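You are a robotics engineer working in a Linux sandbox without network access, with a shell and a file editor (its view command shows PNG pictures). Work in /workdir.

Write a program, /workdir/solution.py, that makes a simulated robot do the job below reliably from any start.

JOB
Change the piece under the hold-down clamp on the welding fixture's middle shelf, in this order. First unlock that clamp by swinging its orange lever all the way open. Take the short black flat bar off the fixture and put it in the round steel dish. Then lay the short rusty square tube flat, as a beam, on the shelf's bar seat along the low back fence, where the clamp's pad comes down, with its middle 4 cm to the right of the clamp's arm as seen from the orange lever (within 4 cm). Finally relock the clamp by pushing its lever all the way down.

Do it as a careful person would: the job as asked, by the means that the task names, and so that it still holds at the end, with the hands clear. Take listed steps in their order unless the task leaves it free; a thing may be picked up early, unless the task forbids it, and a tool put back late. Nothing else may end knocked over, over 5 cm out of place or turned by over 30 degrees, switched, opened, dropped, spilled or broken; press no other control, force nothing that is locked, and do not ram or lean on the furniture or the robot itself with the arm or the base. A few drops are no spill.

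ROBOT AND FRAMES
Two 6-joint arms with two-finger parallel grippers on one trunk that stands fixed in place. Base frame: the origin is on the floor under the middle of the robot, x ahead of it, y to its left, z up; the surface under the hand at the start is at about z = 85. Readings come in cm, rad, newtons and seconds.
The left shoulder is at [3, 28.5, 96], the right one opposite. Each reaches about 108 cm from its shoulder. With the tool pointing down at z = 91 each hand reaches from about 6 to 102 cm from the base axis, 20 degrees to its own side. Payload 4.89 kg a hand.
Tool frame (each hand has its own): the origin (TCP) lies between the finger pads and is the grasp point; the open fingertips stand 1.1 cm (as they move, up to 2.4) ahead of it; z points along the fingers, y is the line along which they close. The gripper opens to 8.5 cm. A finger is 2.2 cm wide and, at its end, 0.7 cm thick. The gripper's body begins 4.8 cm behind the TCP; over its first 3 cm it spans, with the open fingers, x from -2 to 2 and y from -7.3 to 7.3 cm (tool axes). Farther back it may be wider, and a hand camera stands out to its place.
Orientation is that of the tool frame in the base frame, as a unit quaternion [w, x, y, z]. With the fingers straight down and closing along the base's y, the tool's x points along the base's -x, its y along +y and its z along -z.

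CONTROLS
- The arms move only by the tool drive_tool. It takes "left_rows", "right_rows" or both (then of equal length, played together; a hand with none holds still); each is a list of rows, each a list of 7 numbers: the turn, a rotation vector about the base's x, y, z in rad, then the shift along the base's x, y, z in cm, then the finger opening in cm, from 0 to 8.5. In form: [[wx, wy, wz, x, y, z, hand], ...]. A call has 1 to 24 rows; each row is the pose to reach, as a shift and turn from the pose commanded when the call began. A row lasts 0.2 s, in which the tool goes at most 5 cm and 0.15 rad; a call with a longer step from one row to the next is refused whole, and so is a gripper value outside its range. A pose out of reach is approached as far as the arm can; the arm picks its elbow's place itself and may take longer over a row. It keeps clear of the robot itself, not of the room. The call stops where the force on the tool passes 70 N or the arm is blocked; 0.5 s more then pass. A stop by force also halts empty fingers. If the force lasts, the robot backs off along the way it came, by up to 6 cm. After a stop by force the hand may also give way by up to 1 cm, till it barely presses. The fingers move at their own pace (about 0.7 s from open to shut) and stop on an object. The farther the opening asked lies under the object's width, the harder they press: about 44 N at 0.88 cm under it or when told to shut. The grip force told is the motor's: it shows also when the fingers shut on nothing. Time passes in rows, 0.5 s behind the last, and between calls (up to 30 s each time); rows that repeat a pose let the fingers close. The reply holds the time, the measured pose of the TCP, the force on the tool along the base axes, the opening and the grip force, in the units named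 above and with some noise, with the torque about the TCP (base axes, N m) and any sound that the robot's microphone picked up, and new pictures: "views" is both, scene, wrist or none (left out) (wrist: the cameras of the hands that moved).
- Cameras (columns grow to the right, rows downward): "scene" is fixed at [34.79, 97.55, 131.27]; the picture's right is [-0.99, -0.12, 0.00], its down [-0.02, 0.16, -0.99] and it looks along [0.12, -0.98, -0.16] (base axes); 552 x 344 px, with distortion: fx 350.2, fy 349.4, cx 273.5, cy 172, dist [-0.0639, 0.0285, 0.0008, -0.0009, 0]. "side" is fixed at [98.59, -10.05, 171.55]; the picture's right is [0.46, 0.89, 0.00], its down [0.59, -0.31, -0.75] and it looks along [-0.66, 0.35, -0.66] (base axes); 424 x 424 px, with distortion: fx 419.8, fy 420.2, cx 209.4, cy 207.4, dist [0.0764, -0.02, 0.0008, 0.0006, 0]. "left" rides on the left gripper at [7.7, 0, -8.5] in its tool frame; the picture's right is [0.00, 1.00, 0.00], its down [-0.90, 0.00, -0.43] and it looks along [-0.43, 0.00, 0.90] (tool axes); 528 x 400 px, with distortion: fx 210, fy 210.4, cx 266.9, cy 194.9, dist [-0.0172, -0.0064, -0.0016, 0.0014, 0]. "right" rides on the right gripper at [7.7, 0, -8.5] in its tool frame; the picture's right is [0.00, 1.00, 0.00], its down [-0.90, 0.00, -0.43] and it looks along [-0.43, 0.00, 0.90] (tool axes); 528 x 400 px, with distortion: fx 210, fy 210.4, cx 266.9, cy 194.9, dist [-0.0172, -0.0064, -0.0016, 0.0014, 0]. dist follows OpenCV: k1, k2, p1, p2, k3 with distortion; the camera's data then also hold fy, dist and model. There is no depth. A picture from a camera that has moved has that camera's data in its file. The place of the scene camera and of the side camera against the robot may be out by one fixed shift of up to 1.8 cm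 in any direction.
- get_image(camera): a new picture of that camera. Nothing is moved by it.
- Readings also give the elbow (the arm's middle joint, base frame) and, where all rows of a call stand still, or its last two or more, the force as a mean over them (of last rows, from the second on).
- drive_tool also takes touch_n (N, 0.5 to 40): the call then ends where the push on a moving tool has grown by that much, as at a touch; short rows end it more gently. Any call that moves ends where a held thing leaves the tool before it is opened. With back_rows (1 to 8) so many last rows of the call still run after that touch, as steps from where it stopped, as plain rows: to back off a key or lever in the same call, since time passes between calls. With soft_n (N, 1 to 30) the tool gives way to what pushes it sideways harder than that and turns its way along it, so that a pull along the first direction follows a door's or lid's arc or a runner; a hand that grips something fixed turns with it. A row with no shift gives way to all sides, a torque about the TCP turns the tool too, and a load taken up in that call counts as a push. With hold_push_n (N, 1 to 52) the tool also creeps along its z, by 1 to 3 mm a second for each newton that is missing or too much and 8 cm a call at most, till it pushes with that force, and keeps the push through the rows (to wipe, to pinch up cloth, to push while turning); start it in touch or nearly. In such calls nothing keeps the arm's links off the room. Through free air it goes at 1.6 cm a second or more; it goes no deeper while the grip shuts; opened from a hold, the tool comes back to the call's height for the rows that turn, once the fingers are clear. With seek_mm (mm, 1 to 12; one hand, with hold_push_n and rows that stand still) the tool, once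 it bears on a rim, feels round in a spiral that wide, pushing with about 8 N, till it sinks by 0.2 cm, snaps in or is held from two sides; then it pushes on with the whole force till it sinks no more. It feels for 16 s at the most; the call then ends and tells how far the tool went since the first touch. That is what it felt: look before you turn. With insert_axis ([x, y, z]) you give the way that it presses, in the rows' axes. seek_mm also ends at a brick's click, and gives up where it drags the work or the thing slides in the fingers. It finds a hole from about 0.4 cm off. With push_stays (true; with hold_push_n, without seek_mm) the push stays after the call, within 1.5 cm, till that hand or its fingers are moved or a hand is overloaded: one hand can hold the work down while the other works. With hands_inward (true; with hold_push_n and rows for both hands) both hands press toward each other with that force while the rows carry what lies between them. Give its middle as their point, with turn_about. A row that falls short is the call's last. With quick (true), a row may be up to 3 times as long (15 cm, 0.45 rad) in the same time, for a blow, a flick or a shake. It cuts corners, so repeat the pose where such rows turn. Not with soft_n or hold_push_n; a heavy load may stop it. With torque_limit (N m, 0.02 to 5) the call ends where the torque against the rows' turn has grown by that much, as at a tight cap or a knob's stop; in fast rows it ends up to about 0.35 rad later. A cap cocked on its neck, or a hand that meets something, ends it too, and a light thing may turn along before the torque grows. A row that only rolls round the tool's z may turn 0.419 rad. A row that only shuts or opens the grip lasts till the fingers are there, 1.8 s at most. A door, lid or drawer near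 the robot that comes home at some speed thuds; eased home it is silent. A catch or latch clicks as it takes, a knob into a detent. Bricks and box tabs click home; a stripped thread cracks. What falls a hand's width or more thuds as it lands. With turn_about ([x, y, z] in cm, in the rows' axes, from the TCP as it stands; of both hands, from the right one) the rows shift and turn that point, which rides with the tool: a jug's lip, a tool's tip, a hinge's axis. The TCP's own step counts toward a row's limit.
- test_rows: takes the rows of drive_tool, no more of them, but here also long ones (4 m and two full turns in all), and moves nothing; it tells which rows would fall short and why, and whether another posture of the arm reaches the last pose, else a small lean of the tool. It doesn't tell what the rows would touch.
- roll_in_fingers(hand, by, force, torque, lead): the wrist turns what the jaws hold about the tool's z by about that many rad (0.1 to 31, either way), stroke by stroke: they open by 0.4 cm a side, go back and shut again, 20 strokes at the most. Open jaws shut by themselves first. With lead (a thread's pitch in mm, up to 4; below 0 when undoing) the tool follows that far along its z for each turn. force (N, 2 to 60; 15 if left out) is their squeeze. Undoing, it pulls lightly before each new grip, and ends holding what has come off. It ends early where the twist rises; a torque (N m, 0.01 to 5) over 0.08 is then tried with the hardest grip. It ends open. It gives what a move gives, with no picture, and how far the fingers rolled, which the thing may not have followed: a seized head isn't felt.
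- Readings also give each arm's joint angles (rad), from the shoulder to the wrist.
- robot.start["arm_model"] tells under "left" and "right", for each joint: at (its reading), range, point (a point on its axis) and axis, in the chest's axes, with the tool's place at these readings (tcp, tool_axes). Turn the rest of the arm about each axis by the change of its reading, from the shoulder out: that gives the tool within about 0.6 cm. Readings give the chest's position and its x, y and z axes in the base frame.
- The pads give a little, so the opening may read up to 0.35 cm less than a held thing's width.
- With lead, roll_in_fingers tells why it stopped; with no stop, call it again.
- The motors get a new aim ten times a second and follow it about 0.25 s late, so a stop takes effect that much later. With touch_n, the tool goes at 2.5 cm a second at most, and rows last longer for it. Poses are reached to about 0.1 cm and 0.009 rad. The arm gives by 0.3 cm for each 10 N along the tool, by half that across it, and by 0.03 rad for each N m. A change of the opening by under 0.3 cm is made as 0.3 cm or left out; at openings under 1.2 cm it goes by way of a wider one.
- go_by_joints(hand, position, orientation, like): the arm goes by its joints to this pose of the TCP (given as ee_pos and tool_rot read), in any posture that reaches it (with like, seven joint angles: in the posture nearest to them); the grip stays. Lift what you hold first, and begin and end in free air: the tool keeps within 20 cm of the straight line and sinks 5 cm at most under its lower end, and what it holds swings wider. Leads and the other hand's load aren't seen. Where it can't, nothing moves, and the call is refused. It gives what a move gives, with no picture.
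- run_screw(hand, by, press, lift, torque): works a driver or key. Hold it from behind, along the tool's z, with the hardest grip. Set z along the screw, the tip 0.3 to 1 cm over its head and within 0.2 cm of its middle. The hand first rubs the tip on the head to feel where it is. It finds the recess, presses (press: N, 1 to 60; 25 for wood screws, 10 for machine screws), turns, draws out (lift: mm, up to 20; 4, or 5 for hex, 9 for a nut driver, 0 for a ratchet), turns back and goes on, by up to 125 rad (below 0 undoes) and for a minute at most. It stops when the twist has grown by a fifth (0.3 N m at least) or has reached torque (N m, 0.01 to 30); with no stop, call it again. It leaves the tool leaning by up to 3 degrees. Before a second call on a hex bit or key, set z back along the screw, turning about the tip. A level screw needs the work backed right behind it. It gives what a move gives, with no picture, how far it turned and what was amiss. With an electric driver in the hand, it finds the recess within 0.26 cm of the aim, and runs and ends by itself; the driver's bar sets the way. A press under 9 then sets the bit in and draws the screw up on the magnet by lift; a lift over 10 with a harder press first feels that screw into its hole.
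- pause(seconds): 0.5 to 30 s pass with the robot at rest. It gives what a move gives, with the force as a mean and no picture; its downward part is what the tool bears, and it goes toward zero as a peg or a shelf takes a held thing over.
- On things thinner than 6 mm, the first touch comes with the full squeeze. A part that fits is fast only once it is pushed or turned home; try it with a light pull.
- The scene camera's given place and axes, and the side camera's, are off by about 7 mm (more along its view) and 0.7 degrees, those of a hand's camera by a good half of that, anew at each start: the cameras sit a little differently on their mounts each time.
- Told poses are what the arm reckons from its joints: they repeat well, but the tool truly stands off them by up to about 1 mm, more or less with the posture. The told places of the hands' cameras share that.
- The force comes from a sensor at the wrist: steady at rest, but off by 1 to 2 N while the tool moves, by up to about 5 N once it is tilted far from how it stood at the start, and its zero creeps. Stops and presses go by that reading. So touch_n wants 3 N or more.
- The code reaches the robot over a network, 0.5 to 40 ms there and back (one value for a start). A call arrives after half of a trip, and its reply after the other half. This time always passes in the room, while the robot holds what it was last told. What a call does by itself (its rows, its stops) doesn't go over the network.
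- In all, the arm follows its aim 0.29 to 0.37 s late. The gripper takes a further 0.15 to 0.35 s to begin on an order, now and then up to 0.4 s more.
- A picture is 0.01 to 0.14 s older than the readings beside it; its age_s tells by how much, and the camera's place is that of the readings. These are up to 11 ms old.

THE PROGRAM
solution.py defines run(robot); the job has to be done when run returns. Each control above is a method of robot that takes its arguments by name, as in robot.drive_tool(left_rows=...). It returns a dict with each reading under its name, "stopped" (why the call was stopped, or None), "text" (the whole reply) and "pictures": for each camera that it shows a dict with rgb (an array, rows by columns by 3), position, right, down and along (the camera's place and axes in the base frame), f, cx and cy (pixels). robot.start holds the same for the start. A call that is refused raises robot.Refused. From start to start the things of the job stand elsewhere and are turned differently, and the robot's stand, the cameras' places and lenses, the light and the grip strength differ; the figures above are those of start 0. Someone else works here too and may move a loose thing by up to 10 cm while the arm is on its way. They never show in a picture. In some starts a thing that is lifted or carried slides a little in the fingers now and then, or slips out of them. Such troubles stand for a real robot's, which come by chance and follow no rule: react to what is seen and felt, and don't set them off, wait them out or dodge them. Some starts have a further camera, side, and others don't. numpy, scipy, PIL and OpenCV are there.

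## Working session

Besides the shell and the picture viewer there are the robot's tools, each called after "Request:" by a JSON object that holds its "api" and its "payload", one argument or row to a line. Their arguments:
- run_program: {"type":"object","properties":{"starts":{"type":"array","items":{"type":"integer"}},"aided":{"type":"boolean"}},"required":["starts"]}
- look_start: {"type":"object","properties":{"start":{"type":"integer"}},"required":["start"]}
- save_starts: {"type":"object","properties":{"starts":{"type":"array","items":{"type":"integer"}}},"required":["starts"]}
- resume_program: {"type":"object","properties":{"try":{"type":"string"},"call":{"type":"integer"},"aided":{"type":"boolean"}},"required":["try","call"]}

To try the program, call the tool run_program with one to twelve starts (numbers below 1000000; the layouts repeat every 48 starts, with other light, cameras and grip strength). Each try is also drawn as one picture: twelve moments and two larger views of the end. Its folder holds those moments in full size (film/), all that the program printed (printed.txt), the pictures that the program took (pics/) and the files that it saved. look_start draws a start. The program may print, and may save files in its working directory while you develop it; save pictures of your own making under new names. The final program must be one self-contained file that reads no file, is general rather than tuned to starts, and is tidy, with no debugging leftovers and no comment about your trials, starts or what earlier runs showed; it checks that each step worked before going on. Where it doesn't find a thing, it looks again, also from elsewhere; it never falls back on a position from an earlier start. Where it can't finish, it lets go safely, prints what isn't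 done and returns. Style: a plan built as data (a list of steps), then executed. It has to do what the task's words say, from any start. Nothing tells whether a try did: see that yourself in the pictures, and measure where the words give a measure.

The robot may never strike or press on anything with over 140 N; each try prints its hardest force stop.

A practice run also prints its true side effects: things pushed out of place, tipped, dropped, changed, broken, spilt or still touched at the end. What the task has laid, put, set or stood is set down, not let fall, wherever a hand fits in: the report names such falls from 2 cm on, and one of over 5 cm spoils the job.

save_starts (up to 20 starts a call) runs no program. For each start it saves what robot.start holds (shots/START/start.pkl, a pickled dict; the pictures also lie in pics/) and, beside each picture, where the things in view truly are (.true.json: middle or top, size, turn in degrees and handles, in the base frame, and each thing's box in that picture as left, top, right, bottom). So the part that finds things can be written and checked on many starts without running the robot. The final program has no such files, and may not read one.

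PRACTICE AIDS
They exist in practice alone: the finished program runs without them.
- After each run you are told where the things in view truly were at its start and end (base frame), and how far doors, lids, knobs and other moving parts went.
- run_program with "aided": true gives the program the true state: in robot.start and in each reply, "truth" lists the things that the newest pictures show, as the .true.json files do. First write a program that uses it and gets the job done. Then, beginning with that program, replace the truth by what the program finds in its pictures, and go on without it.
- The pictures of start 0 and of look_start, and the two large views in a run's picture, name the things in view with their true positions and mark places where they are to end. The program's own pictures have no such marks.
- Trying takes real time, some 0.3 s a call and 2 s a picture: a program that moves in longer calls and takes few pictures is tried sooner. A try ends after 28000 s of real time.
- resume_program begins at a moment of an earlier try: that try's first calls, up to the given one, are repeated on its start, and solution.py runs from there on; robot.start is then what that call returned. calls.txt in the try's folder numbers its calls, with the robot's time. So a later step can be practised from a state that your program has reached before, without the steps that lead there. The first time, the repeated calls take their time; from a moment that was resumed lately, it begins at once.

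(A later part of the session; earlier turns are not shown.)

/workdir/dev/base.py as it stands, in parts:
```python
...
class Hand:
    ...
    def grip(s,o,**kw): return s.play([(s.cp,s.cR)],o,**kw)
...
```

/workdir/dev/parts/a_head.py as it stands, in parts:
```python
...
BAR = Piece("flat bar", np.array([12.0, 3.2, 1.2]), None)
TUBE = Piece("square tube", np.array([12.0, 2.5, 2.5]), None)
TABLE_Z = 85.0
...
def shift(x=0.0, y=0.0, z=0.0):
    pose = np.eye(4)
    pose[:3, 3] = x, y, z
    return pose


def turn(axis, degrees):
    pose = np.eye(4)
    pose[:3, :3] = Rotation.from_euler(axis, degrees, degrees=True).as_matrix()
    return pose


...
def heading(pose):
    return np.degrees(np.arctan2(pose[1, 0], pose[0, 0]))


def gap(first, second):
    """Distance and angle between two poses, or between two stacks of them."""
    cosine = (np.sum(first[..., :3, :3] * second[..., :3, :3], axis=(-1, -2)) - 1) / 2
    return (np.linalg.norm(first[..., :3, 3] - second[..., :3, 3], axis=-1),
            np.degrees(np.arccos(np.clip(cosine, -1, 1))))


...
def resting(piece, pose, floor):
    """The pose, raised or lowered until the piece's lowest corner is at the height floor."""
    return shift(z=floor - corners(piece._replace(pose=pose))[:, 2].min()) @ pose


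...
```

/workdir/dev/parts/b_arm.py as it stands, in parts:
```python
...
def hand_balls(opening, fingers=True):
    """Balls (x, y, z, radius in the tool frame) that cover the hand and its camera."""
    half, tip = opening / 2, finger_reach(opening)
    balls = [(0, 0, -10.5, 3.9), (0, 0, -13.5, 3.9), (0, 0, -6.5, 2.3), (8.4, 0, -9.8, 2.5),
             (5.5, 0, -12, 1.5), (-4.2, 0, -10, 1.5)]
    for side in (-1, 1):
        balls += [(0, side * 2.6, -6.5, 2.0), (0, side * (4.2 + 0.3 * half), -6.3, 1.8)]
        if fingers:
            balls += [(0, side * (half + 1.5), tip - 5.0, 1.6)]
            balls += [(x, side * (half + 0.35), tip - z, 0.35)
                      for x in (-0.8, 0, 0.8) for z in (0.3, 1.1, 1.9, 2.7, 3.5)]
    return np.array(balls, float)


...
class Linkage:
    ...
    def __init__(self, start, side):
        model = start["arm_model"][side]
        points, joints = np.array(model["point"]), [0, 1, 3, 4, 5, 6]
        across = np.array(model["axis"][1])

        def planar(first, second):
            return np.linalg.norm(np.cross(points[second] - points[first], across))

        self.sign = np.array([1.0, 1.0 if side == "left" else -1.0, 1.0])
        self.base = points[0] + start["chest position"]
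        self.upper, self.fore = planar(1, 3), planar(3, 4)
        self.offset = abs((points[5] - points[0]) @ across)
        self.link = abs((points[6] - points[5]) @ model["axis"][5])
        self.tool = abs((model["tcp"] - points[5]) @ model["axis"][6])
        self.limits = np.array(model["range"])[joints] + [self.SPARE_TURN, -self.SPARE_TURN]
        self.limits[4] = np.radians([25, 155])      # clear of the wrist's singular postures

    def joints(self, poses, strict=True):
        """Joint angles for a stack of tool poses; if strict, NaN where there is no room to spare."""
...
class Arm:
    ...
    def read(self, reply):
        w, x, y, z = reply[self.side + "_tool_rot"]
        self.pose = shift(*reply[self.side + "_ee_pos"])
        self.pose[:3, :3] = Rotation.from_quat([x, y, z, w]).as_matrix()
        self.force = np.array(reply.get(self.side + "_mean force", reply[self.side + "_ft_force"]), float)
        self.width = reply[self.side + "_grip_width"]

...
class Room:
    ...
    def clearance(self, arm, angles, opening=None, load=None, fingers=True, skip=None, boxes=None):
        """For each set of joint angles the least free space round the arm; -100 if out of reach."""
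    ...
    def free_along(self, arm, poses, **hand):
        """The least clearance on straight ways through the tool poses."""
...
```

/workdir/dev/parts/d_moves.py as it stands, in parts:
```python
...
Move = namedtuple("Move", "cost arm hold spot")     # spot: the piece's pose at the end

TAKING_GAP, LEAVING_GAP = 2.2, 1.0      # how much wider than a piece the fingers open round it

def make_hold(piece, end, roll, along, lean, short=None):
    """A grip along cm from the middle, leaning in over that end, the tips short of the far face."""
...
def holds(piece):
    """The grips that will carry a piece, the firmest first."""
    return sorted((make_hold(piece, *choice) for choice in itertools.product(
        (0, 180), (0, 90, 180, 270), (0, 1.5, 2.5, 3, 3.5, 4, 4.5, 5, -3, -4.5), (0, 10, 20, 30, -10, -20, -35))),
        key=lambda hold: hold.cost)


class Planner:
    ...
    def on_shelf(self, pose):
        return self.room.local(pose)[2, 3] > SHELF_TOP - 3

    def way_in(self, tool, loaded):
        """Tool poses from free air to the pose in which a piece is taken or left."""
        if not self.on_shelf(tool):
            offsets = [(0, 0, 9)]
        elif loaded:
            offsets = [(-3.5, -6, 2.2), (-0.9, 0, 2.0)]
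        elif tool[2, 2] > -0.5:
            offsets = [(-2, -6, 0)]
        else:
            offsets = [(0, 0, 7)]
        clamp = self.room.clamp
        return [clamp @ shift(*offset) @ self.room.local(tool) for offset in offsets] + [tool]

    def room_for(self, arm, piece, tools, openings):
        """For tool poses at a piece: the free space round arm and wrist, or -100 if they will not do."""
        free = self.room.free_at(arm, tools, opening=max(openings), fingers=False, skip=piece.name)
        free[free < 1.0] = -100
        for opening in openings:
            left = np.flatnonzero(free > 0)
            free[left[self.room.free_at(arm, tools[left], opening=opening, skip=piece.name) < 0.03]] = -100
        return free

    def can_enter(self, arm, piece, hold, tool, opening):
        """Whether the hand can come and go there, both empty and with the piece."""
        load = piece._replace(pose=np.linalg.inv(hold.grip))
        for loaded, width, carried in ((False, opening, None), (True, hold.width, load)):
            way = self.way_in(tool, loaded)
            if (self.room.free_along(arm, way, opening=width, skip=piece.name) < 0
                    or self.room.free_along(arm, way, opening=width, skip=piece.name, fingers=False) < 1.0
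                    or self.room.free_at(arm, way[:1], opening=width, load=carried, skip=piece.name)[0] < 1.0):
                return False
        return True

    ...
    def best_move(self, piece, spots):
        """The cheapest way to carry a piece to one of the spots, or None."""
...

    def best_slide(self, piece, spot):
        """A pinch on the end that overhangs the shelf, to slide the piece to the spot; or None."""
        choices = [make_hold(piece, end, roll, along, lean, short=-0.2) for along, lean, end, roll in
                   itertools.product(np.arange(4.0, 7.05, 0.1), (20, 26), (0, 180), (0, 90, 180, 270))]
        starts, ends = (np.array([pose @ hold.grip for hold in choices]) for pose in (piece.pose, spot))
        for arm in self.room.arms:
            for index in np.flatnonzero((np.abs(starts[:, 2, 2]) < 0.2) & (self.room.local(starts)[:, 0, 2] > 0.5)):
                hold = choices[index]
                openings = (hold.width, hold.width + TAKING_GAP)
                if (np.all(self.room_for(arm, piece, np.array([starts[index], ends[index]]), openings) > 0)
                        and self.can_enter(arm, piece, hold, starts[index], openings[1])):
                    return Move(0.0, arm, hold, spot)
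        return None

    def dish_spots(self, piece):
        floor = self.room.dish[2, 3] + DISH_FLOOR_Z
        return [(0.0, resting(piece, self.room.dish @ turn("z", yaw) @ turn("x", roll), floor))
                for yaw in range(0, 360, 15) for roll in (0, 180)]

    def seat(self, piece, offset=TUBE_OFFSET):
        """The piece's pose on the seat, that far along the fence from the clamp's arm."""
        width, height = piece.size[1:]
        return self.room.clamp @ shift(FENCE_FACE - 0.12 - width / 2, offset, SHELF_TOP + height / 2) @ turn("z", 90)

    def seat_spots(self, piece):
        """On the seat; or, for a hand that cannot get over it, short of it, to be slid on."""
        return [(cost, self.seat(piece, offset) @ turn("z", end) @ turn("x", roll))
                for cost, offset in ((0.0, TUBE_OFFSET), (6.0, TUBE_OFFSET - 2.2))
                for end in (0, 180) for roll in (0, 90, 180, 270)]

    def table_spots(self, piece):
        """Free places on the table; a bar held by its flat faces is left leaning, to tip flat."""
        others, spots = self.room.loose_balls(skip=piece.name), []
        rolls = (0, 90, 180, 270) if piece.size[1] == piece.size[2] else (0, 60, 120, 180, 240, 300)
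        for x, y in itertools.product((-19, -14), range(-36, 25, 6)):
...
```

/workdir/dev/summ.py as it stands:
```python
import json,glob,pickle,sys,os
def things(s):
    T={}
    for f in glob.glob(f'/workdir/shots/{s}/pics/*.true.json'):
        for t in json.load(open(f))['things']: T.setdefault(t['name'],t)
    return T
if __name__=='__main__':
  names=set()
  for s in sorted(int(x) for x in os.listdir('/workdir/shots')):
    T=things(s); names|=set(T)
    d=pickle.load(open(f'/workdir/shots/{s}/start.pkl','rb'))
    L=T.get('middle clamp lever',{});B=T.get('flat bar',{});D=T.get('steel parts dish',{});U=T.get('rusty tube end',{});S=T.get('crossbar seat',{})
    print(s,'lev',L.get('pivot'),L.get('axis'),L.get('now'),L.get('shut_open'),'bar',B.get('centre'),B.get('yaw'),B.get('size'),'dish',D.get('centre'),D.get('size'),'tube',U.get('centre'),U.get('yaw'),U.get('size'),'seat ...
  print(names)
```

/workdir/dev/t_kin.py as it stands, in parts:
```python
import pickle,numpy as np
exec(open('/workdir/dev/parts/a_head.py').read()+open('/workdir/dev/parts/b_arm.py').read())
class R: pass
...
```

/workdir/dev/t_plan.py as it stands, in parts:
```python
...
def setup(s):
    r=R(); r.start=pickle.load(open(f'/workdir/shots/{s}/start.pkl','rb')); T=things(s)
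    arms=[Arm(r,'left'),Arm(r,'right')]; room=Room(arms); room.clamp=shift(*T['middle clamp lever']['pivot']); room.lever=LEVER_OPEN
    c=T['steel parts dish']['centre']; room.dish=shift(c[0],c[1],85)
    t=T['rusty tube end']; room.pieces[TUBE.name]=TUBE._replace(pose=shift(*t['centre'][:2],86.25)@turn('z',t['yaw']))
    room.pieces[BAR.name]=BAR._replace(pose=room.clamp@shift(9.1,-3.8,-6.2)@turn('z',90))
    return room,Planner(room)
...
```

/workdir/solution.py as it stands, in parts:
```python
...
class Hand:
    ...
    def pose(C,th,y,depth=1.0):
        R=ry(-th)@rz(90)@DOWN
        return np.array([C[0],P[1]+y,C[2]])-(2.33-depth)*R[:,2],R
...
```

View /workdir/dev/m1.png

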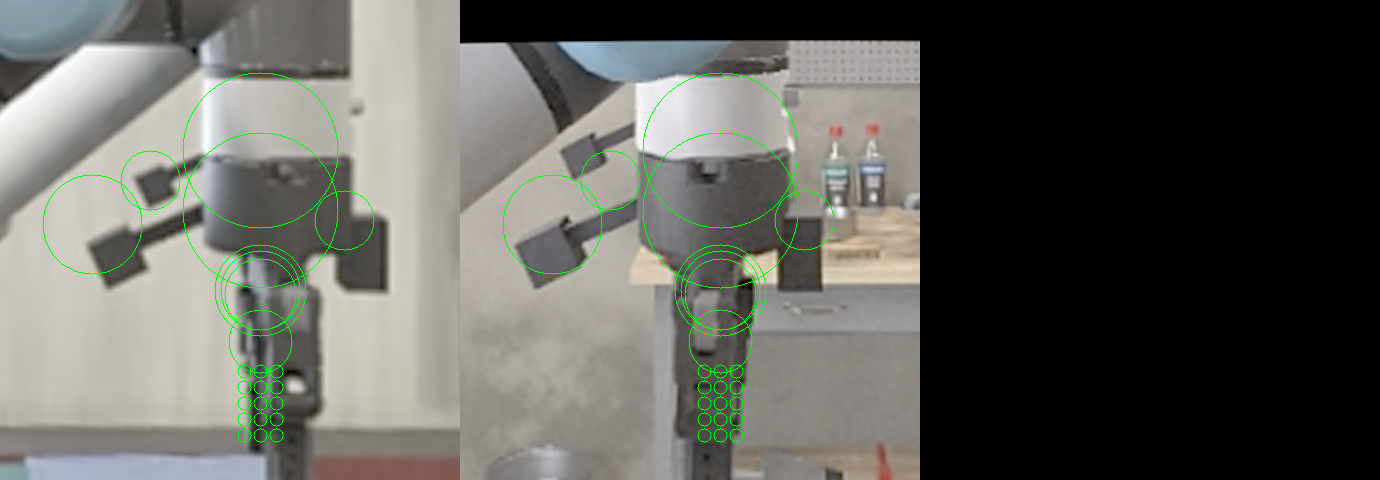

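```bash
cd /workdir; python - <<'E'
p='dev/parts/b_arm.py'; s=open(p).read()
s=s.replace('''(8.4, 0, -9.8, 2.5),
             (5.5, 0, -12, 1.5), (-4.2, 0, -10, 1.5)]''','''(8.3, 0, -9.6, 2.3),
             (5.3, 0, -11, 1.3), (-4.1, 0, -8.8, 1.3), (-4.1, 0, -10.6, 1.3)]''')
open(p,'w').write(s)
p='dev/parts/d_moves.py'; s=open(p).read()
s=s.replace("(0, 10, 20, 30, -10, -20, -35)","(0, 10, 20, 28, -10, -20, -35)").replace("(20, 26)","(28,)").replace("np.arange(4.0, 7.05, 0.1)","np.arange(4.0, 7.25, 0.1)")
s=s.replace("[(-3.5, -6, 2.2), (-0.9, 0, 2.0)]","[(-3.5, -6, 2.2), (-0.7, -1, 2.0)]")
open(p,'w').write(s)
E
python dev/t_plan.py $(seq 0 23) > /tmp/a.txt & python dev/t_plan.py $(seq 24 47) > /tmp/b.txt; wait; cat /tmp/a.txt /tmp/b.txt | tr -s ' ' | sed 's/z\[ *-*0. *-*0. -1.\]->\[ *-*0. *-*0. -1.\]/TD/' | awk '/^#/{printf "\n%s",$0;next}{printf " |%s",$0}' | sed 's/at\[[^]]*\] [0-9.]*s//g'
```

```text
# 0 [54.9 18.8] | bar->dish left c4.5 w3.2 al-3.5 TD  | tube->seat left c3.5 w2.5 al3.0 TD 
# 1 [54.9 13.8] | bar->dish left c4.5 w3.2 al-3.5 TD  | tube->seat left c3.6 w2.5 al3.0 TD 
# 2 [64.9 23.8] | bar->dish left c4.5 w3.2 al-3.5 TD  | tube->seat left c3.6 w2.5 al-3.0 TD 
# 3 [84.9 13.8] | bar->dish NONE 0.1s | bar->table NONE 0.1s | slide right c0.0 w1.2 al-7.0 z[0.88 0.47 0. ]->[0.88 0.47 0. ]  | bar->table left c8.2 w1.2 al-5.0 z[0.94 0.34 0. ]->[ 0.09 0.57 -0.81]  | bar->dish left c1.1 w3.2 al0.0 TD  | tube->seat NONE 1.4s
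# 4 [54.9 23.8] | bar->dish left c4.5 w3.2 al-3.5 TD  | tube->seat left c3.5 w2.5 al-3.0 TD 
# 5 [74.9 13.8] | bar->dish NONE 0.1s | bar->table NONE 0.1s | slide right c0.0 w1.2 al-7.0 z[0.88 0.47 0. ]->[0.88 0.47 0. ]  | bar->table left c6.8 w1.2 al-5.0 z[0.94 0.34 0. ]->[-0.09 0.57 -0.81]  | bar->dish left c2.8 w3.2 al-2.5 TD  | tube->seat NONE 1.8s
# 6 [79.9 18.8] | bar->dish NONE 0.1s | bar->table NONE 0.1s | slide left c0.0 w1.2 al-7.0 z[0.88 0.47 0. ]->[0.88 0.47 0. ]  | bar->table left c6.8 w1.2 al-4.0 z[0.88 0.47 0. ]->[ 0.02 0.64 -0.76]  | bar->dish left c0.9 w3.2 al0.0 TD  | tube->seat NONE 1.6s
# 7 [54.9 23.8] | bar->dish left c4.6 w3.2 al-3.5 TD  | tube->seat left c3.7 w2.5 al-3.0 TD 
# 8 [49.9 23.8] | bar->dish left c4.8 w3.2 al-4.0 TD  | tube->seat left c3.5 w2.5 al3.0 TD 
# 9 [59.9 18.8] | bar->dish left c4.6 w3.2 al-3.5 TD  | tube->seat left c3.7 w2.5 al3.0 TD 
# 10 [49.9 18.8] | bar->dish left c4.6 w3.2 al-3.5 TD  | tube->seat left c3.5 w2.5 al3.0 TD 
# 11 [69.9 18.8] | bar->dish NONE 0.2s | bar->table NONE 0.5s | slide NONE 0.7s | bar->table left c6.8 w1.2 al-4.0 z[0.88 0.47 0. ]->[ 0.02 0.64 -0.76]  | bar->dish left c1.0 w3.2 al0.0 TD  | tube->seat NONE 2.3s
# 12 [69.9 18.8] | bar->dish NONE 0.2s | bar->table NONE 0.5s | slide NONE 0.7s | bar->table left c6.8 w1.2 al-4.0 z[0.88 0.47 0. ]->[ 0.02 0.64 -0.76]  | bar->dish left c1.0 w3.2 al0.0 TD  | tube->seat NONE 2.2s
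# 13 [69.9 8.8] | bar->dish NONE 0.1s | bar->table NONE 0.1s | slide right c0.0 w1.2 al-7.0 z[0.88 0.47 0. ]->[0.88 0.47 0. ]  | bar->table left c8.6 w1.2 al-5.0 z[0.94 0.34 0. ]->[ 0.09 0.57 -0.81]  | bar->dish left c1.1 w3.2 al0.0 TD  | tube->seat right c17.0 w2.5 al-5.0 z[ 0.47 0. -0.88]->[0.88 0.47 0. ]  | slide right c0.0 w2.5 al-6.6 z[0.88 0.47 0. ]->[0.88 0.47 0. ] 
# 14 [54.9 13.8] | bar->dish left c4.6 w3.2 al-3.5 TD  | tube->seat left c3.6 w2.5 al3.0 TD 
# 15 [69.9 18.8] | bar->dish NONE 0.2s | bar->table NONE 0.5s | slide NONE 0.7s | bar->table left c7.6 w1.2 al-4.0 z[0.88 0.47 0. ]->[ 0.02 0.64 -0.76]  | bar->dish left c0.8 w3.2 al0.0 TD  | tube->seat NONE 2.2s
# 16 [54.9 23.8] | bar->dish left c4.5 w3.2 al-3.5 TD  | tube->seat left c3.7 w2.5 al3.0 TD 
# 17 [49.9 23.8] | bar->dish left c5.1 w3.2 al-4.5 TD  | tube->seat left c4.7 w2.5 al3.0 TD 
# 18 [79.9 28.8] | bar->dish NONE 0.0s | bar->table NONE 0.1s | slide left c0.0 w1.2 al-7.0 z[0.88 0.47 0. ]->[0.88 0.47 0. ]  | bar->table left c7.6 w1.2 al-4.0 z[0.88 0.47 0. ]->[-0.02 0.64 -0.76]  | bar->dish left c1.3 w3.2 al0.0 TD  | tube->seat left c13.0 w2.5 al-5.0 z[ 0.21 0.42 -0.88]->[0.88 0.47 0. ]  | slide NONE 1.4s
# 19 [59.9 28.8] | bar->dish left c4.9 w3.2 al-3.5 TD  | tube->seat left c3.6 w2.5 al-3.0 TD 
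# 20 [54.9 13.8] | bar->dish left c4.5 w3.2 al-3.5 TD  | tube->seat left c3.7 w2.5 al-3.0 TD 
# 21 [49.9 18.8] | bar->dish left c4.5 w3.2 al-3.5 TD  | tube->seat left c3.6 w2.5 al3.0 TD 
# 22 [69.9 18.8] | bar->dish NONE 0.2s | bar->table NONE 0.5s | slide NONE 0.7s | bar->table left c6.8 w1.2 al-4.0 z[0.88 0.47 0. ]->[ 0.02 0.64 -0.76]  | bar->dish left c0.8 w3.2 al0.0 TD  | tube->seat NONE 2.3s
# 23 [64.9 23.8] | bar->dish left c4.5 w3.2 al-3.5 TD  | tube->seat left c3.7 w2.5 al3.0 TD 
# 24 [49.9 18.8] | bar->dish left c4.6 w3.2 al-3.5 TD  | tube->seat left c3.5 w2.5 al-3.0 TD 
# 25 [54.9 23.8] | bar->dish left c4.8 w3.2 al-3.5 TD  | tube->seat left c3.5 w2.5 al3.0 TD 
# 26 [54.9 23.8] | bar->dish left c4.6 w3.2 al-3.5 TD  | tube->seat left c3.4 w2.5 al3.0 TD 
# 27 [49.9 18.8] | bar->dish left c4.6 w3.2 al-3.5 TD  | tube->seat left c3.5 w2.5 al3.0 TD 
# 28 [79.9 18.8] | bar->dish NONE 0.1s | bar->table NONE 0.1s | slide left c0.0 w1.2 al-7.0 z[0.88 0.47 0. ]->[0.88 0.47 0. ]  | bar->table left c7.5 w1.2 al-4.0 z[0.88 0.47 0. ]->[-0.02 0.64 -0.76]  | bar->dish left c1.4 w3.2 al0.0 TD  | tube->seat NONE 1.7s
# 29 [64.9 13.8] | bar->dish NONE 0.3s | bar->table left c9.3 w3.2 al-5.0 z[-0. -0.17 -0.98]->[-0. -0.17 -0.98]  | bar->dish left c1.7 w3.2 al0.0 TD  | tube->seat left c12.4 w2.5 al4.0 z[ 0.06 0.34 -0.94]->[-0. -0.34 -0.94]  | slide NONE 2.6s
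# 30 [49.9 18.8] | bar->dish left c4.5 w3.2 al-3.5 TD  | tube->seat left c3.6 w2.5 al3.0 TD 
# 31 [54.9 23.8] | bar->dish left c4.8 w3.2 al-3.5 TD  | tube->seat left c3.5 w2.5 al3.0 TD 
# 32 [49.9 18.8] | bar->dish NONE 0.8s | bar->table left c5.0 w3.2 al-3.5 TD  | bar->dish right c4.0 w3.2 al0.0 TD  | tube->seat left c3.5 w2.5 al3.0 TD 
# 33 [54.9 18.8] | bar->dish left c4.6 w3.2 al-3.5 TD  | tube->seat left c3.5 w2.5 al3.0 TD 
# 34 [49.9 18.8] | bar->dish left c4.5 w3.2 al-3.5 TD  | tube->seat left c3.8 w2.5 al3.0 TD 
# 35 [59.9 18.8] | bar->dish left c4.5 w3.2 al-3.5 TD  | tube->seat left c3.8 w2.5 al3.0 TD 
# 36 [54.9 13.8] | bar->dish left c4.6 w3.2 al-3.5 TD  | tube->seat left c5.4 w2.5 al-3.5 z[ 0.04 0.17 -0.98]->[ 0. 0.17 -0.98] 
# 37 [49.9 8.8] | bar->dish left c4.6 w3.2 al-3.5 TD  | tube->seat left c3.6 w2.5 al-3.0 TD 
# 38 [54.9 18.8] | bar->dish left c4.5 w3.2 al-3.5 TD  | tube->seat left c3.7 w2.5 al-3.0 TD 
# 39 [49.9 18.8] | bar->dish left c4.8 w3.2 al-3.5 TD  | tube->seat left c3.5 w2.5 al3.0 TD 
# 40 [84.9 13.8] | bar->dish NONE 0.0s | bar->table NONE 0.1s | slide right c0.0 w1.2 al-7.0 z[0.88 0.47 0. ]->[0.88 0.47 0. ]  | bar->table left c6.8 w1.2 al-5.0 z[0.94 0.34 0. ]->[-0.09 0.57 -0.81]  | bar->dish left c1.9 w3.2 al-1.5 TD  | tube->seat NONE 1.1s
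# 41 [54.9 23.8] | bar->dish left c4.9 w3.2 al-3.5 TD  | tube->seat left c3.7 w2.5 al-3.0 TD 
# 42 [54.9 23.8] | bar->dish left c4.6 w3.2 al-3.5 TD  | tube->seat left c3.6 w2.5 al-3.0 TD 
# 43 [69.9 18.8] | bar->dish NONE 0.2s | bar->table NONE 0.5s | slide NONE 0.7s | bar->table left c7.5 w1.2 al-4.0 z[0.88 0.47 0. ]->[-0.02 0.64 -0.76]  | bar->dish left c1.2 w3.2 al0.0 TD  | tube->seat NONE 2.4s
# 44 [54.9 13.8] | bar->dish left c4.6 w3.2 al-3.5 TD  | tube->seat left c3.6 w2.5 al3.0 TD 
# 45 [49.9 18.8] | bar->dish left c4.5 w3.2 al-3.5 TD  | tube->seat left c3.8 w2.5 al-3.0 TD 
# 46 [79.9 18.8] | bar->dish NONE 0.1s | bar->table NONE 0.1s | slide left c0.0 w1.2 al-7.0 z[0.88 0.47 0. ]->[0.88 0.47 0. ]  | bar->table left c7.7 w1.2 al-4.0 z[0.88 0.47 0. ]->[-0.02 0.64 -0.76]  | bar->dish left c1.3 w3.2 al0.0 TD  | tube->seat NONE 1.2s
# 47 [49.9 18.8] | bar->dish left c4.8 w3.2 al-3.5 TD  | tube->seat NONE 0.9s
```

```bash
cd /workdir; cat > /tmp/dbg.py <<'E'
exec(open('/workdir/dev/t_plan.py').read().split("if __name__")[0])
for s in (9,29,2,13,11,5,6,18,3):
  room,P=setup(s); tube=TUBE._replace(pose=P.seat(TUBE,-6.2)); print('#',s,room.clamp[:2,3])
  for arm in room.arms:
   for lean in (24,28,35):
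    h=make_hold(tube,0,-90,5.0 if lean<30 else 5.3,lean); t=tube.pose@h.grip
    out=[]
    for w in P.way_in(t,1)+P.way_in(t,0)[:1]:
        q=arm.linkage.joints(w[None],strict=False); out.append((np.round(room.clearance(arm,q,opening=3.5,fingers=False)[0],1),bool(np.isnan(arm.linkage.joints(w[None])).any())))
    print('  ',arm.side,lean,np.round(np.degrees(arm.linkage.joints(t[None],strict=False)[0])),[f"{a}{'X' if b else ''}" for a,b in out])
E
python /tmp/dbg.py
```

```text
# 9 [59.9 18.8]
   left 24 [ 35.  41.  87. 219. 149.  90.] ['1.1X', '1.2', '1.4', '0.3']
   left 28 [ 35.  43.  84. 217. 153.  90.] ['-0.6X', '1.0', '1.5', '-1.3X']
   left 35 [ 37.  47.  77. 214. 162.  90.] ['-3.1X', '-1.5X', '-1.6X', '-4.6X']
   right 24 [ 31.  38.  94. 222.  97. -90.] ['4.1', '-0.8', '-2.0', '1.9']
   right 28 [ 29.  37.  95. 222.  91. -90.] ['4.1', '-0.1', '-1.2', '1.9']
   right 35 [ 26.  37.  96. 223.  81. -90.] ['4.1', '0.3', '-0.7', '1.9']
# 29 [64.9 13.8]
   left 24 [ 36.  49.  72. 211. 150.  90.] ['1.0X', '1.5', '1.4', '0.2']
   left 28 [ 36.  51.  68. 209. 154.  90.] ['-0.7X', '1.3X', '1.6', '-1.4X']
   left 35 [ 37.  56.  59. 205. 162.  90.] ['-3.2X', '-1.6X', '-1.7X', '-4.6X']
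   right 24 [ 24.  38.  93. 221.  90. -90.] ['4.1', '1.0', '-0.2', '1.9']
   right 28 [ 22.  38.  94. 221.  84. -90.] ['4.1', '1.3', '0.3', '1.9']
   right 35 [ 19.  38.  94. 222.  74. -90.] ['4.1', '1.4', '0.3', '1.9']
# 2 [64.9 23.8]
   left 24 [ 28.  41.  87. 218. 142.  90.] ['2.8', '1.7', '1.4', '1.6']
   left 28 [ 29.  43.  84. 217. 147.  90.] ['1.0', '1.9', '2.0', '0.1']
   left 35 [ 30.  46.  77. 214. 155.  90.] ['-2.0X', '-0.6X', '-0.6X', '-3.3X']
   right 24 [ 32.  45.  79. 215.  98. -90.] ['4.1', '-1.2', '-2.4', '1.9']
   right 28 [ 31.  45.  80. 215.  93. -90.] ['4.1', '-0.5', '-1.6', '1.9']
   right 35 [ 28.  44.  82. 216.  83. -90.] ['4.1', '-0.0', '-1.0', '1.9']
# 13 [69.9  8.8]
   left 24 [ 37.  59.  52. 201. 151.  90.] ['1.0X', '1.8', '1.4', '0.1X']
   left 28 [ 37.  62.  47. 199. 155.  90.] ['-0.8X', '1.2X', '1.5X', '-1.5X']
   left 35 [ 38.  68.  34. 192. 163.  90.] ['-3.2X', '-1.7X', '-1.8X', '-4.6X']
   right 24 [ 17.  40.  90. 220.  83. -90.] ['4.1', '2.7', '1.4', '1.9']
   right 28 [ 16.  40.  90. 220.  78. -90.] ['4.1', '2.7', '1.6', '1.9']
   right 35 [ 12.  40.  90. 220.  67. -90.] ['4.1', '2.3', '1.3', '1.9']
# 11 [69.9 18.8]
   left 24 [ 30.  49.  71. 211. 144.  90.] ['2.5', '1.7', '1.4', '1.3']
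   left 28 [ 30.  51.  67. 209. 148.  90.] ['0.8', '2.0', '2.0', '-0.1']
   left 35 [ 32.  56.  59. 205. 157.  90.] ['-2.2X', '-0.8X', '-0.8X', '-3.5X']
   right 24 [ 26.  46.  78. 214.  92. -90.] ['4.1', '0.4', '-0.8', '1.9']
   right 28 [ 25.  46.  79. 214.  87. -90.] ['4.1', '0.8', '-0.2', '1.9']
   right 35 [ 22.  45.  80. 215.  77. -90.] ['4.1', '0.9', '-0.1', '1.9']
# 5 [74.9 13.8]
   left 24 [ 31.  59.  52. 201. 145.  90.] ['2.3', '1.7', '1.4', '1.2']
   left 28 [ 32.  62.  46. 198. 150.  90.] ['0.6X', '2.0', '2.0', '-0.3']
   left 35 [ 33.  68.  34. 192. 158.  90.] ['-2.3X', '-1.0X', '-1.0X', '-3.7X']
   right 24 [ 20.  47.  75. 213.  86. -90.] ['4.1', '1.9', '0.7', '1.9']
   right 28 [ 19.  47.  76. 213.  81. -90.] ['4.1', '2.0', '0.9', '1.9']
   right 35 [ 16.  47.  76. 213.  71. -90.] ['4.1', '1.8', '0.7', '1.9']
# 6 [79.9 18.8]
   left 24 [ 26.  61.  49. 200. 140.  90.] ['3.5', '1.8', '1.4', '1.9']
   left 28 [ 27.  63.  44. 197. 145.  90.] ['1.9', '1.9', '2.0', '0.8']
   left 35 [ 28.  70.  31. 190. 153.  90.] ['-1.2X', '-0.2', '-0.2', '-2.5X']
   right 24 [ 23.  57.  57. 204.  89. -90.] ['4.1', '1.3', '0.1', '1.9']
   right 28 [ 21.  56.  58. 204.  83. -90.] ['4.1', '1.5', '0.4', '1.9']
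   right 35 [ 19.  56.  58. 204.  74. -90.] ['4.1', '1.4', '0.3', '1.9']
# 18 [79.9 28.8]
   left 24 [ 18.  53.  65. 208. 132.  90.] ['4.1', '2.6', '1.4', '1.9']
   left 28 [ 19.  54.  62. 206. 137.  90.] ['3.5', '2.2', '2.0', '1.9']
   left 35 [ 21.  59.  53. 202. 146.  90.] ['0.4', '0.8', '0.8', '-0.8']
   right 24 [ 30.  67.  36. 193.  96. -90.] ['4.1', '-0.5', '-1.7', '1.9']
   right 28 [ 28.  66.  38. 194.  90. -90.] ['4.1', '0.0', '-1.1', '1.9']
   right 35 [ 26.  65.  40. 195.  81. -90.] ['4.1', '0.2', '-0.8', '1.9']
# 3 [84.9 13.8]
   left 24 [ 27.  80.  10. 180. 141.  90.] ['4.1X', '1.7X', '1.4X', '2.0X']
   left 28 [ 28.  85.   0. 175. 146.  90.] ['3.9X', '2.1X', '1.5X', '2.0X']
   left 35 [ 29.  85.   0. 175. 154.  90.] ['3.2X', '3.0X', '1.3X', '2.2X']
   right 24 [ 17.  59.  52. 201.  83. -90.] ['4.1', '2.6', '1.4', '1.9']
   right 28 [ 16.  59.  52. 201.  78. -90.] ['4.1', '2.5', '1.5', '1.9']
   right 35 [ 14.  60.  51. 201.  69. -90.] ['4.1', '2.1', '1.1', '1.9']
```

```bash
cd /workdir; python - <<'E'
p='dev/parts/b_arm.py'; s=open(p).read()
s=s.replace("np.radians([25, 155])","np.radians([20, 160])")
open(p,'w').write(s)
p='dev/parts/d_moves.py'; s=open(p).read()
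s=s.replace("(0, 10, 20, 28, -10, -20, -35)","(0, 10, 23, 27, -10, -20, -35)").replace("(28,)","(23, 27)")
old=s[s.index("    def way_in"):s.index("    def room_for")]
new='''    def way_in(self, tool, loaded):
        """Tool poses from free air to the pose in which a piece is taken or left."""
        if not self.on_shelf(tool):
            steps = [(0, 0, 9, 0)]
        elif tool[2, 2] > -0.5:
            steps = [(-6.5, -4.5, 2.5, 0), (-0.7, -1, 2, 0)] if loaded else [(-5.5, -3, 0, 0)]
        else:
            steps = [(-3.5, -6, 2.2, 10), (-0.7, -1, 2, 2)] if loaded else [(-0.5, -0.5, 6, 7), (0, 0, 1.5, 0)]
        local = self.room.local(tool)
        return [self.room.clamp @ shift(*local[:3, 3] + (x, y, z)) @ turn("y", -tilt) @ shift(*-local[:3, 3]) @ local
                for x, y, z, tilt in steps] + [tool]

'''
s=s.replace(old,new)
s=s.replace("free[free < 1.0] = -100","free[free < BODY_SPACE] = -100").replace("fingers=False) < 1.0","fingers=False) < BODY_SPACE").replace("skip=piece.name)[0] < 1.0","skip=piece.name)[0] < BODY_SPACE")
s=s.replace("TAKING_GAP, LEAVING_GAP = 2.2, 1.0 ","BODY_SPACE = 0.7                        # least space left round all of the arm but the fingers\nTAKING_GAP, LEAVING_GAP = 2.2, 1.0 ")
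old=s[s.index("    def best_slide"):s.index("    def dish_spots")]
new='''    def best_slide(self, piece, spot):
        """A pinch on the end that overhangs the shelf, to slide the piece to the spot; or None."""
        choices = [make_hold(piece, *choice, short=-0.2) for choice in
                   itertools.product((0, 180), (0, 90, 180, 270), np.arange(4.0, 7.25, 0.1), (23, 27))]
        starts, ends = (np.array([pose @ hold.grip for hold in choices]) for pose in (piece.pose, spot))
        level = np.flatnonzero((np.abs(starts[:, 2, 2]) < 0.2) & (self.room.local(starts)[:, 0, 2] > 0.5))
        moves = []
        for arm, index in itertools.product(self.room.arms, level):
            hold = choices[index]
            free = self.room_for(arm, piece, np.array([starts[index], ends[index]]),
                                 (hold.width, hold.width + TAKING_GAP)).min()
            if free > 0:
                moves.append(Move(3 * abs(hold.grip[0, 3]) - min(free, 1.5), arm, hold, spot))
        for move in sorted(moves, key=lambda move: move.cost):
            way = self.way_in(piece.pose @ move.hold.grip, loaded=False)
            if self.room.free_along(move.arm, way, opening=move.hold.width + TAKING_GAP, skip=piece.name) > 0:
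                return move
        return None

    def best_relay(self, piece, goal_spots):
        """A move to a place on the table from which the piece can go on to its goal, or None."""
        spots = self.table_spots(piece)
        for _ in range(10):
            move = self.best_move(piece, spots) if spots else None
            if move is None:
                return None
            flat = shift(*move.spot[:3, 3]) @ turn("z", heading(move.spot))
            if self.best_move(piece._replace(pose=resting(piece, flat, TABLE_Z)), goal_spots):
                return move
            spots = [(cost, pose) for cost, pose in spots
                     if gap(pose, move.spot)[0] > 2 or abs(pose[:3, 0] @ move.spot[:3, 0]) < 0.9]
        return None

'''
s=s.replace(old,new)
open(p,'w').write(s)
p='dev/t_plan.py'; s=open(p).read()
s=s[:s.index("if __name__")]+'''def flat(p,m): return p._replace(pose=resting(p,shift(*m.spot[:3,3])@turn('z',heading(m.spot)),85))
def sim(s,rng=None):
    room,P=setup(s); t0=time.time(); bar=room.pieces[BAR.name]; out=[f'# {s} {room.clamp[:2,3]}']
    if rng is not None:
        while 1:
            a=shift(*rng.uniform(-7,7,2))@room.dish; t=room.pieces[TUBE.name]; b=shift(*rng.uniform(-7,7,2))@t.pose@turn('z',rng.uniform(0,180))
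            la,lb=room.local(a)[:3,3],room.local(b)[:3,3]
            if -25<la[0]<-8 and la[1]>-52 and -27<lb[0]<-7 and np.linalg.norm((la-lb)[:2])>15: break
        room.dish=a; room.pieces[TUBE.name]=t._replace(pose=b); out.append(f'dish{np.round(la[:2])} tube{np.round(lb[:2])} {heading(b):.0f}')
    def say(k,m,p): out.append(k+' '+d(m,p,room))
    m=P.best_move(bar,P.dish_spots(bar))
    if m is None:
        m=P.best_relay(bar,P.dish_spots(bar))
        if m is None:
            m=P.best_slide(bar,shift(0,-3,0)@bar.pose); say('slide',m,bar)
            bar=bar._replace(pose=shift(0,-3,0)@bar.pose)
            m=P.best_relay(bar,P.dish_spots(bar))
        say('bar->table',m,bar)
        if m:
            bar=flat(bar,m); room.pieces[BAR.name]=bar
            m=P.best_move(bar,P.dish_spots(bar))
    say('bar->dish',m,bar)
    if m: room.pieces[BAR.name]=bar._replace(pose=m.spot)
    tube=room.pieces[TUBE.name]
    m=P.best_move(tube,P.seat_spots(tube))
    if m is None:
        m=P.best_relay(tube,P.seat_spots(tube)); say('tube->table',m,tube)
        if m: tube=flat(tube,m); m=P.best_move(tube,P.seat_spots(tube))
    say('tube->seat',m,tube)
    if m and room.local(m.spot)[1,3]<-5:
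        tube=tube._replace(pose=P.seat(tube,-6.2)); m=P.best_slide(tube,P.seat(tube,-4.2)); say('slide',m,tube)
    print(' | '.join(out),f'{time.time()-t0:.1f}s',flush=True)
def d(m,piece,room):
    if m is None: return 'NONE'
    g=m.hold.grip; t=room.local(piece.pose@g); e=room.local(m.spot@g)
    return f"{m.arm.side[0]} w{m.hold.width} al{abs(g[0,3]):.1f} ln{np.degrees(np.arcsin(-g[0,2]*np.sign(g[0,3] or 1))):.0f} {'H' if t[2,2]>-.5 else 'T'}{'H' if e[2,2]>-.5 else 'T'} {np.round(room.local(m.spot)[:2,3])}"
if __name__=='__main__':
  rnd=sys.argv[1]=='r'
  for s in [int(a) for a in sys.argv[1+rnd:]]: sim(s,np.random.default_rng(s) if rnd else None)
'''
open(p,'w').write(s)
E
export OMP_NUM_THREADS=1 OPENBLAS_NUM_THREADS=1; python dev/t_plan.py 3 5 6 11 12 13 15 18 22 > /tmp/a.txt & python dev/t_plan.py 28 29 32 40 43 46 47 2 17 0 > /tmp/b.txt; wait; cat /tmp/a.txt /tmp/b.txt
```

```text
# 3 [84.9 13.8] | slide r w1.2 al7.0 ln27 HH [ 9. -7.] | bar->table l w1.2 al4.5 ln23 HT [-19.  24.] | bar->dish l w3.2 al0.0 ln-0 TT [-20. -23.] | tube->seat l w2.5 al4.5 ln23 TH [10. -6.] | slide r w2.5 al6.5 ln27 HH [10. -4.] 2.3s
# 5 [74.9 13.8] | slide l w1.2 al7.0 ln27 HH [ 9. -7.] | bar->table l w1.2 al4.0 ln27 HT [-19. -12.] | bar->dish l w3.2 al2.5 ln0 TT [-16. -46.] | tube->seat l w2.5 al4.5 ln23 TH [10. -6.] | slide l w2.5 al6.5 ln27 HH [10. -4.] 2.9s
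# 6 [79.9 18.8] | slide l w1.2 al7.0 ln27 HH [ 9. -7.] | bar->table l w1.2 al4.0 ln27 HT [-19. -18.] | bar->dish l w3.2 al0.0 ln-0 TT [-23. -46.] | tube->seat l w2.5 al4.5 ln23 TH [10. -6.] | slide l w2.5 al6.5 ln27 HH [10. -4.] 2.5s
# 11 [69.9 18.8] | bar->dish l w3.2 al3.5 ln0 TT [-21. -47.] | tube->seat l w2.5 al3.5 ln-10 TT [10. -4.] 1.0s
# 12 [69.9 18.8] | bar->dish l w3.2 al3.5 ln0 TT [-22. -48.] | tube->seat l w2.5 al3.5 ln-10 TT [10. -4.] 1.0s
# 13 [69.9  8.8] | slide r w1.2 al7.0 ln27 HH [ 9. -7.] | bar->table l w1.2 al4.5 ln23 HT [-19.  24.] | bar->dish l w3.2 al0.0 ln-0 TT [-20. -18.] | tube->seat l w2.5 al4.5 ln23 TH [10. -6.] | slide r w2.5 al6.5 ln27 HH [10. -4.] 2.7s
# 15 [69.9 18.8] | bar->dish l w3.2 al3.5 ln0 TT [-17. -36.] | tube->seat l w2.5 al3.5 ln-10 TT [10. -4.] 0.9s
# 18 [79.9 28.8] | slide l w1.2 al7.0 ln27 HH [ 9. -7.] | bar->table l w1.2 al4.0 ln27 HT [-19.  18.] | bar->dish l w3.2 al0.0 ln-0 TT [-21. -44.] | tube->seat l w2.5 al4.5 ln23 TH [10. -6.] | slide l w2.5 al6.5 ln27 HH [10. -4.] 2.2s
# 22 [69.9 18.8] | bar->dish l w3.2 al3.5 ln0 TT [-21. -43.] | tube->seat l w2.5 al3.5 ln-10 TT [10. -4.] 1.1s
# 28 [79.9 18.8] | slide l w1.2 al7.0 ln27 HH [ 9. -7.] | bar->table l w1.2 al4.0 ln27 HT [-19.  12.] | bar->dish l w3.2 al0.0 ln-0 TT [-19. -43.] | tube->seat l w2.5 al4.5 ln23 TH [10. -6.] | slide l w2.5 al6.5 ln27 HH [10. -4.] 2.7s
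# 29 [64.9 13.8] | bar->dish l w3.2 al3.5 ln0 TT [-24. -30.] | tube->seat l w2.5 al3.0 ln0 TT [10. -4.] 0.8s
# 32 [49.9 18.8] | bar->table l w3.2 al3.5 ln0 TT [-19. -24.] | bar->dish r w3.2 al0.0 ln-0 TT [-23. -45.] | tube->seat l w2.5 al3.0 ln0 TT [10. -4.] 4.8s
# 40 [84.9 13.8] | slide r w1.2 al7.0 ln27 HH [ 9. -7.] | bar->table l w1.2 al4.0 ln27 HT [-19. -12.] | bar->dish l w3.2 al1.5 ln0 TT [-19. -38.] | tube->seat l w2.5 al4.5 ln23 TH [10. -6.] | slide r w2.5 al6.5 ln27 HH [10. -4.] 2.3s
# 43 [69.9 18.8] | bar->dish l w3.2 al3.5 ln0 TT [-19. -35.] | tube->seat l w2.5 al3.5 ln-10 TT [10. -4.] 0.9s
# 46 [79.9 18.8] | slide l w1.2 al7.0 ln27 HH [ 9. -7.] | bar->table l w1.2 al4.0 ln27 HT [-19.  18.] | bar->dish l w3.2 al0.0 ln-0 TT [-18. -37.] | tube->seat l w2.5 al4.5 ln23 TH [10. -6.] | slide l w2.5 al6.5 ln27 HH [10. -4.] 2.2s
# 47 [49.9 18.8] | bar->dish l w3.2 al3.5 ln0 TT [-18. -44.] | tube->seat l w2.5 al2.5 ln0 TT [10. -6.] | slide NONE 1.3s
# 2 [64.9 23.8] | bar->dish l w3.2 al3.5 ln0 TT [-20. -42.] | tube->seat l w2.5 al3.0 ln0 TT [10. -4.] 0.7s
# 17 [49.9 23.8] | bar->dish l w3.2 al4.5 ln0 TT [-23. -48.] | tube->seat l w2.5 al3.0 ln0 TT [10. -4.] 1.0s
# 0 [54.9 18.8] | bar->dish l w3.2 al3.5 ln0 TT [-17. -26.] | tube->seat l w2.5 al3.0 ln0 TT [10. -4.] 1.2s
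```

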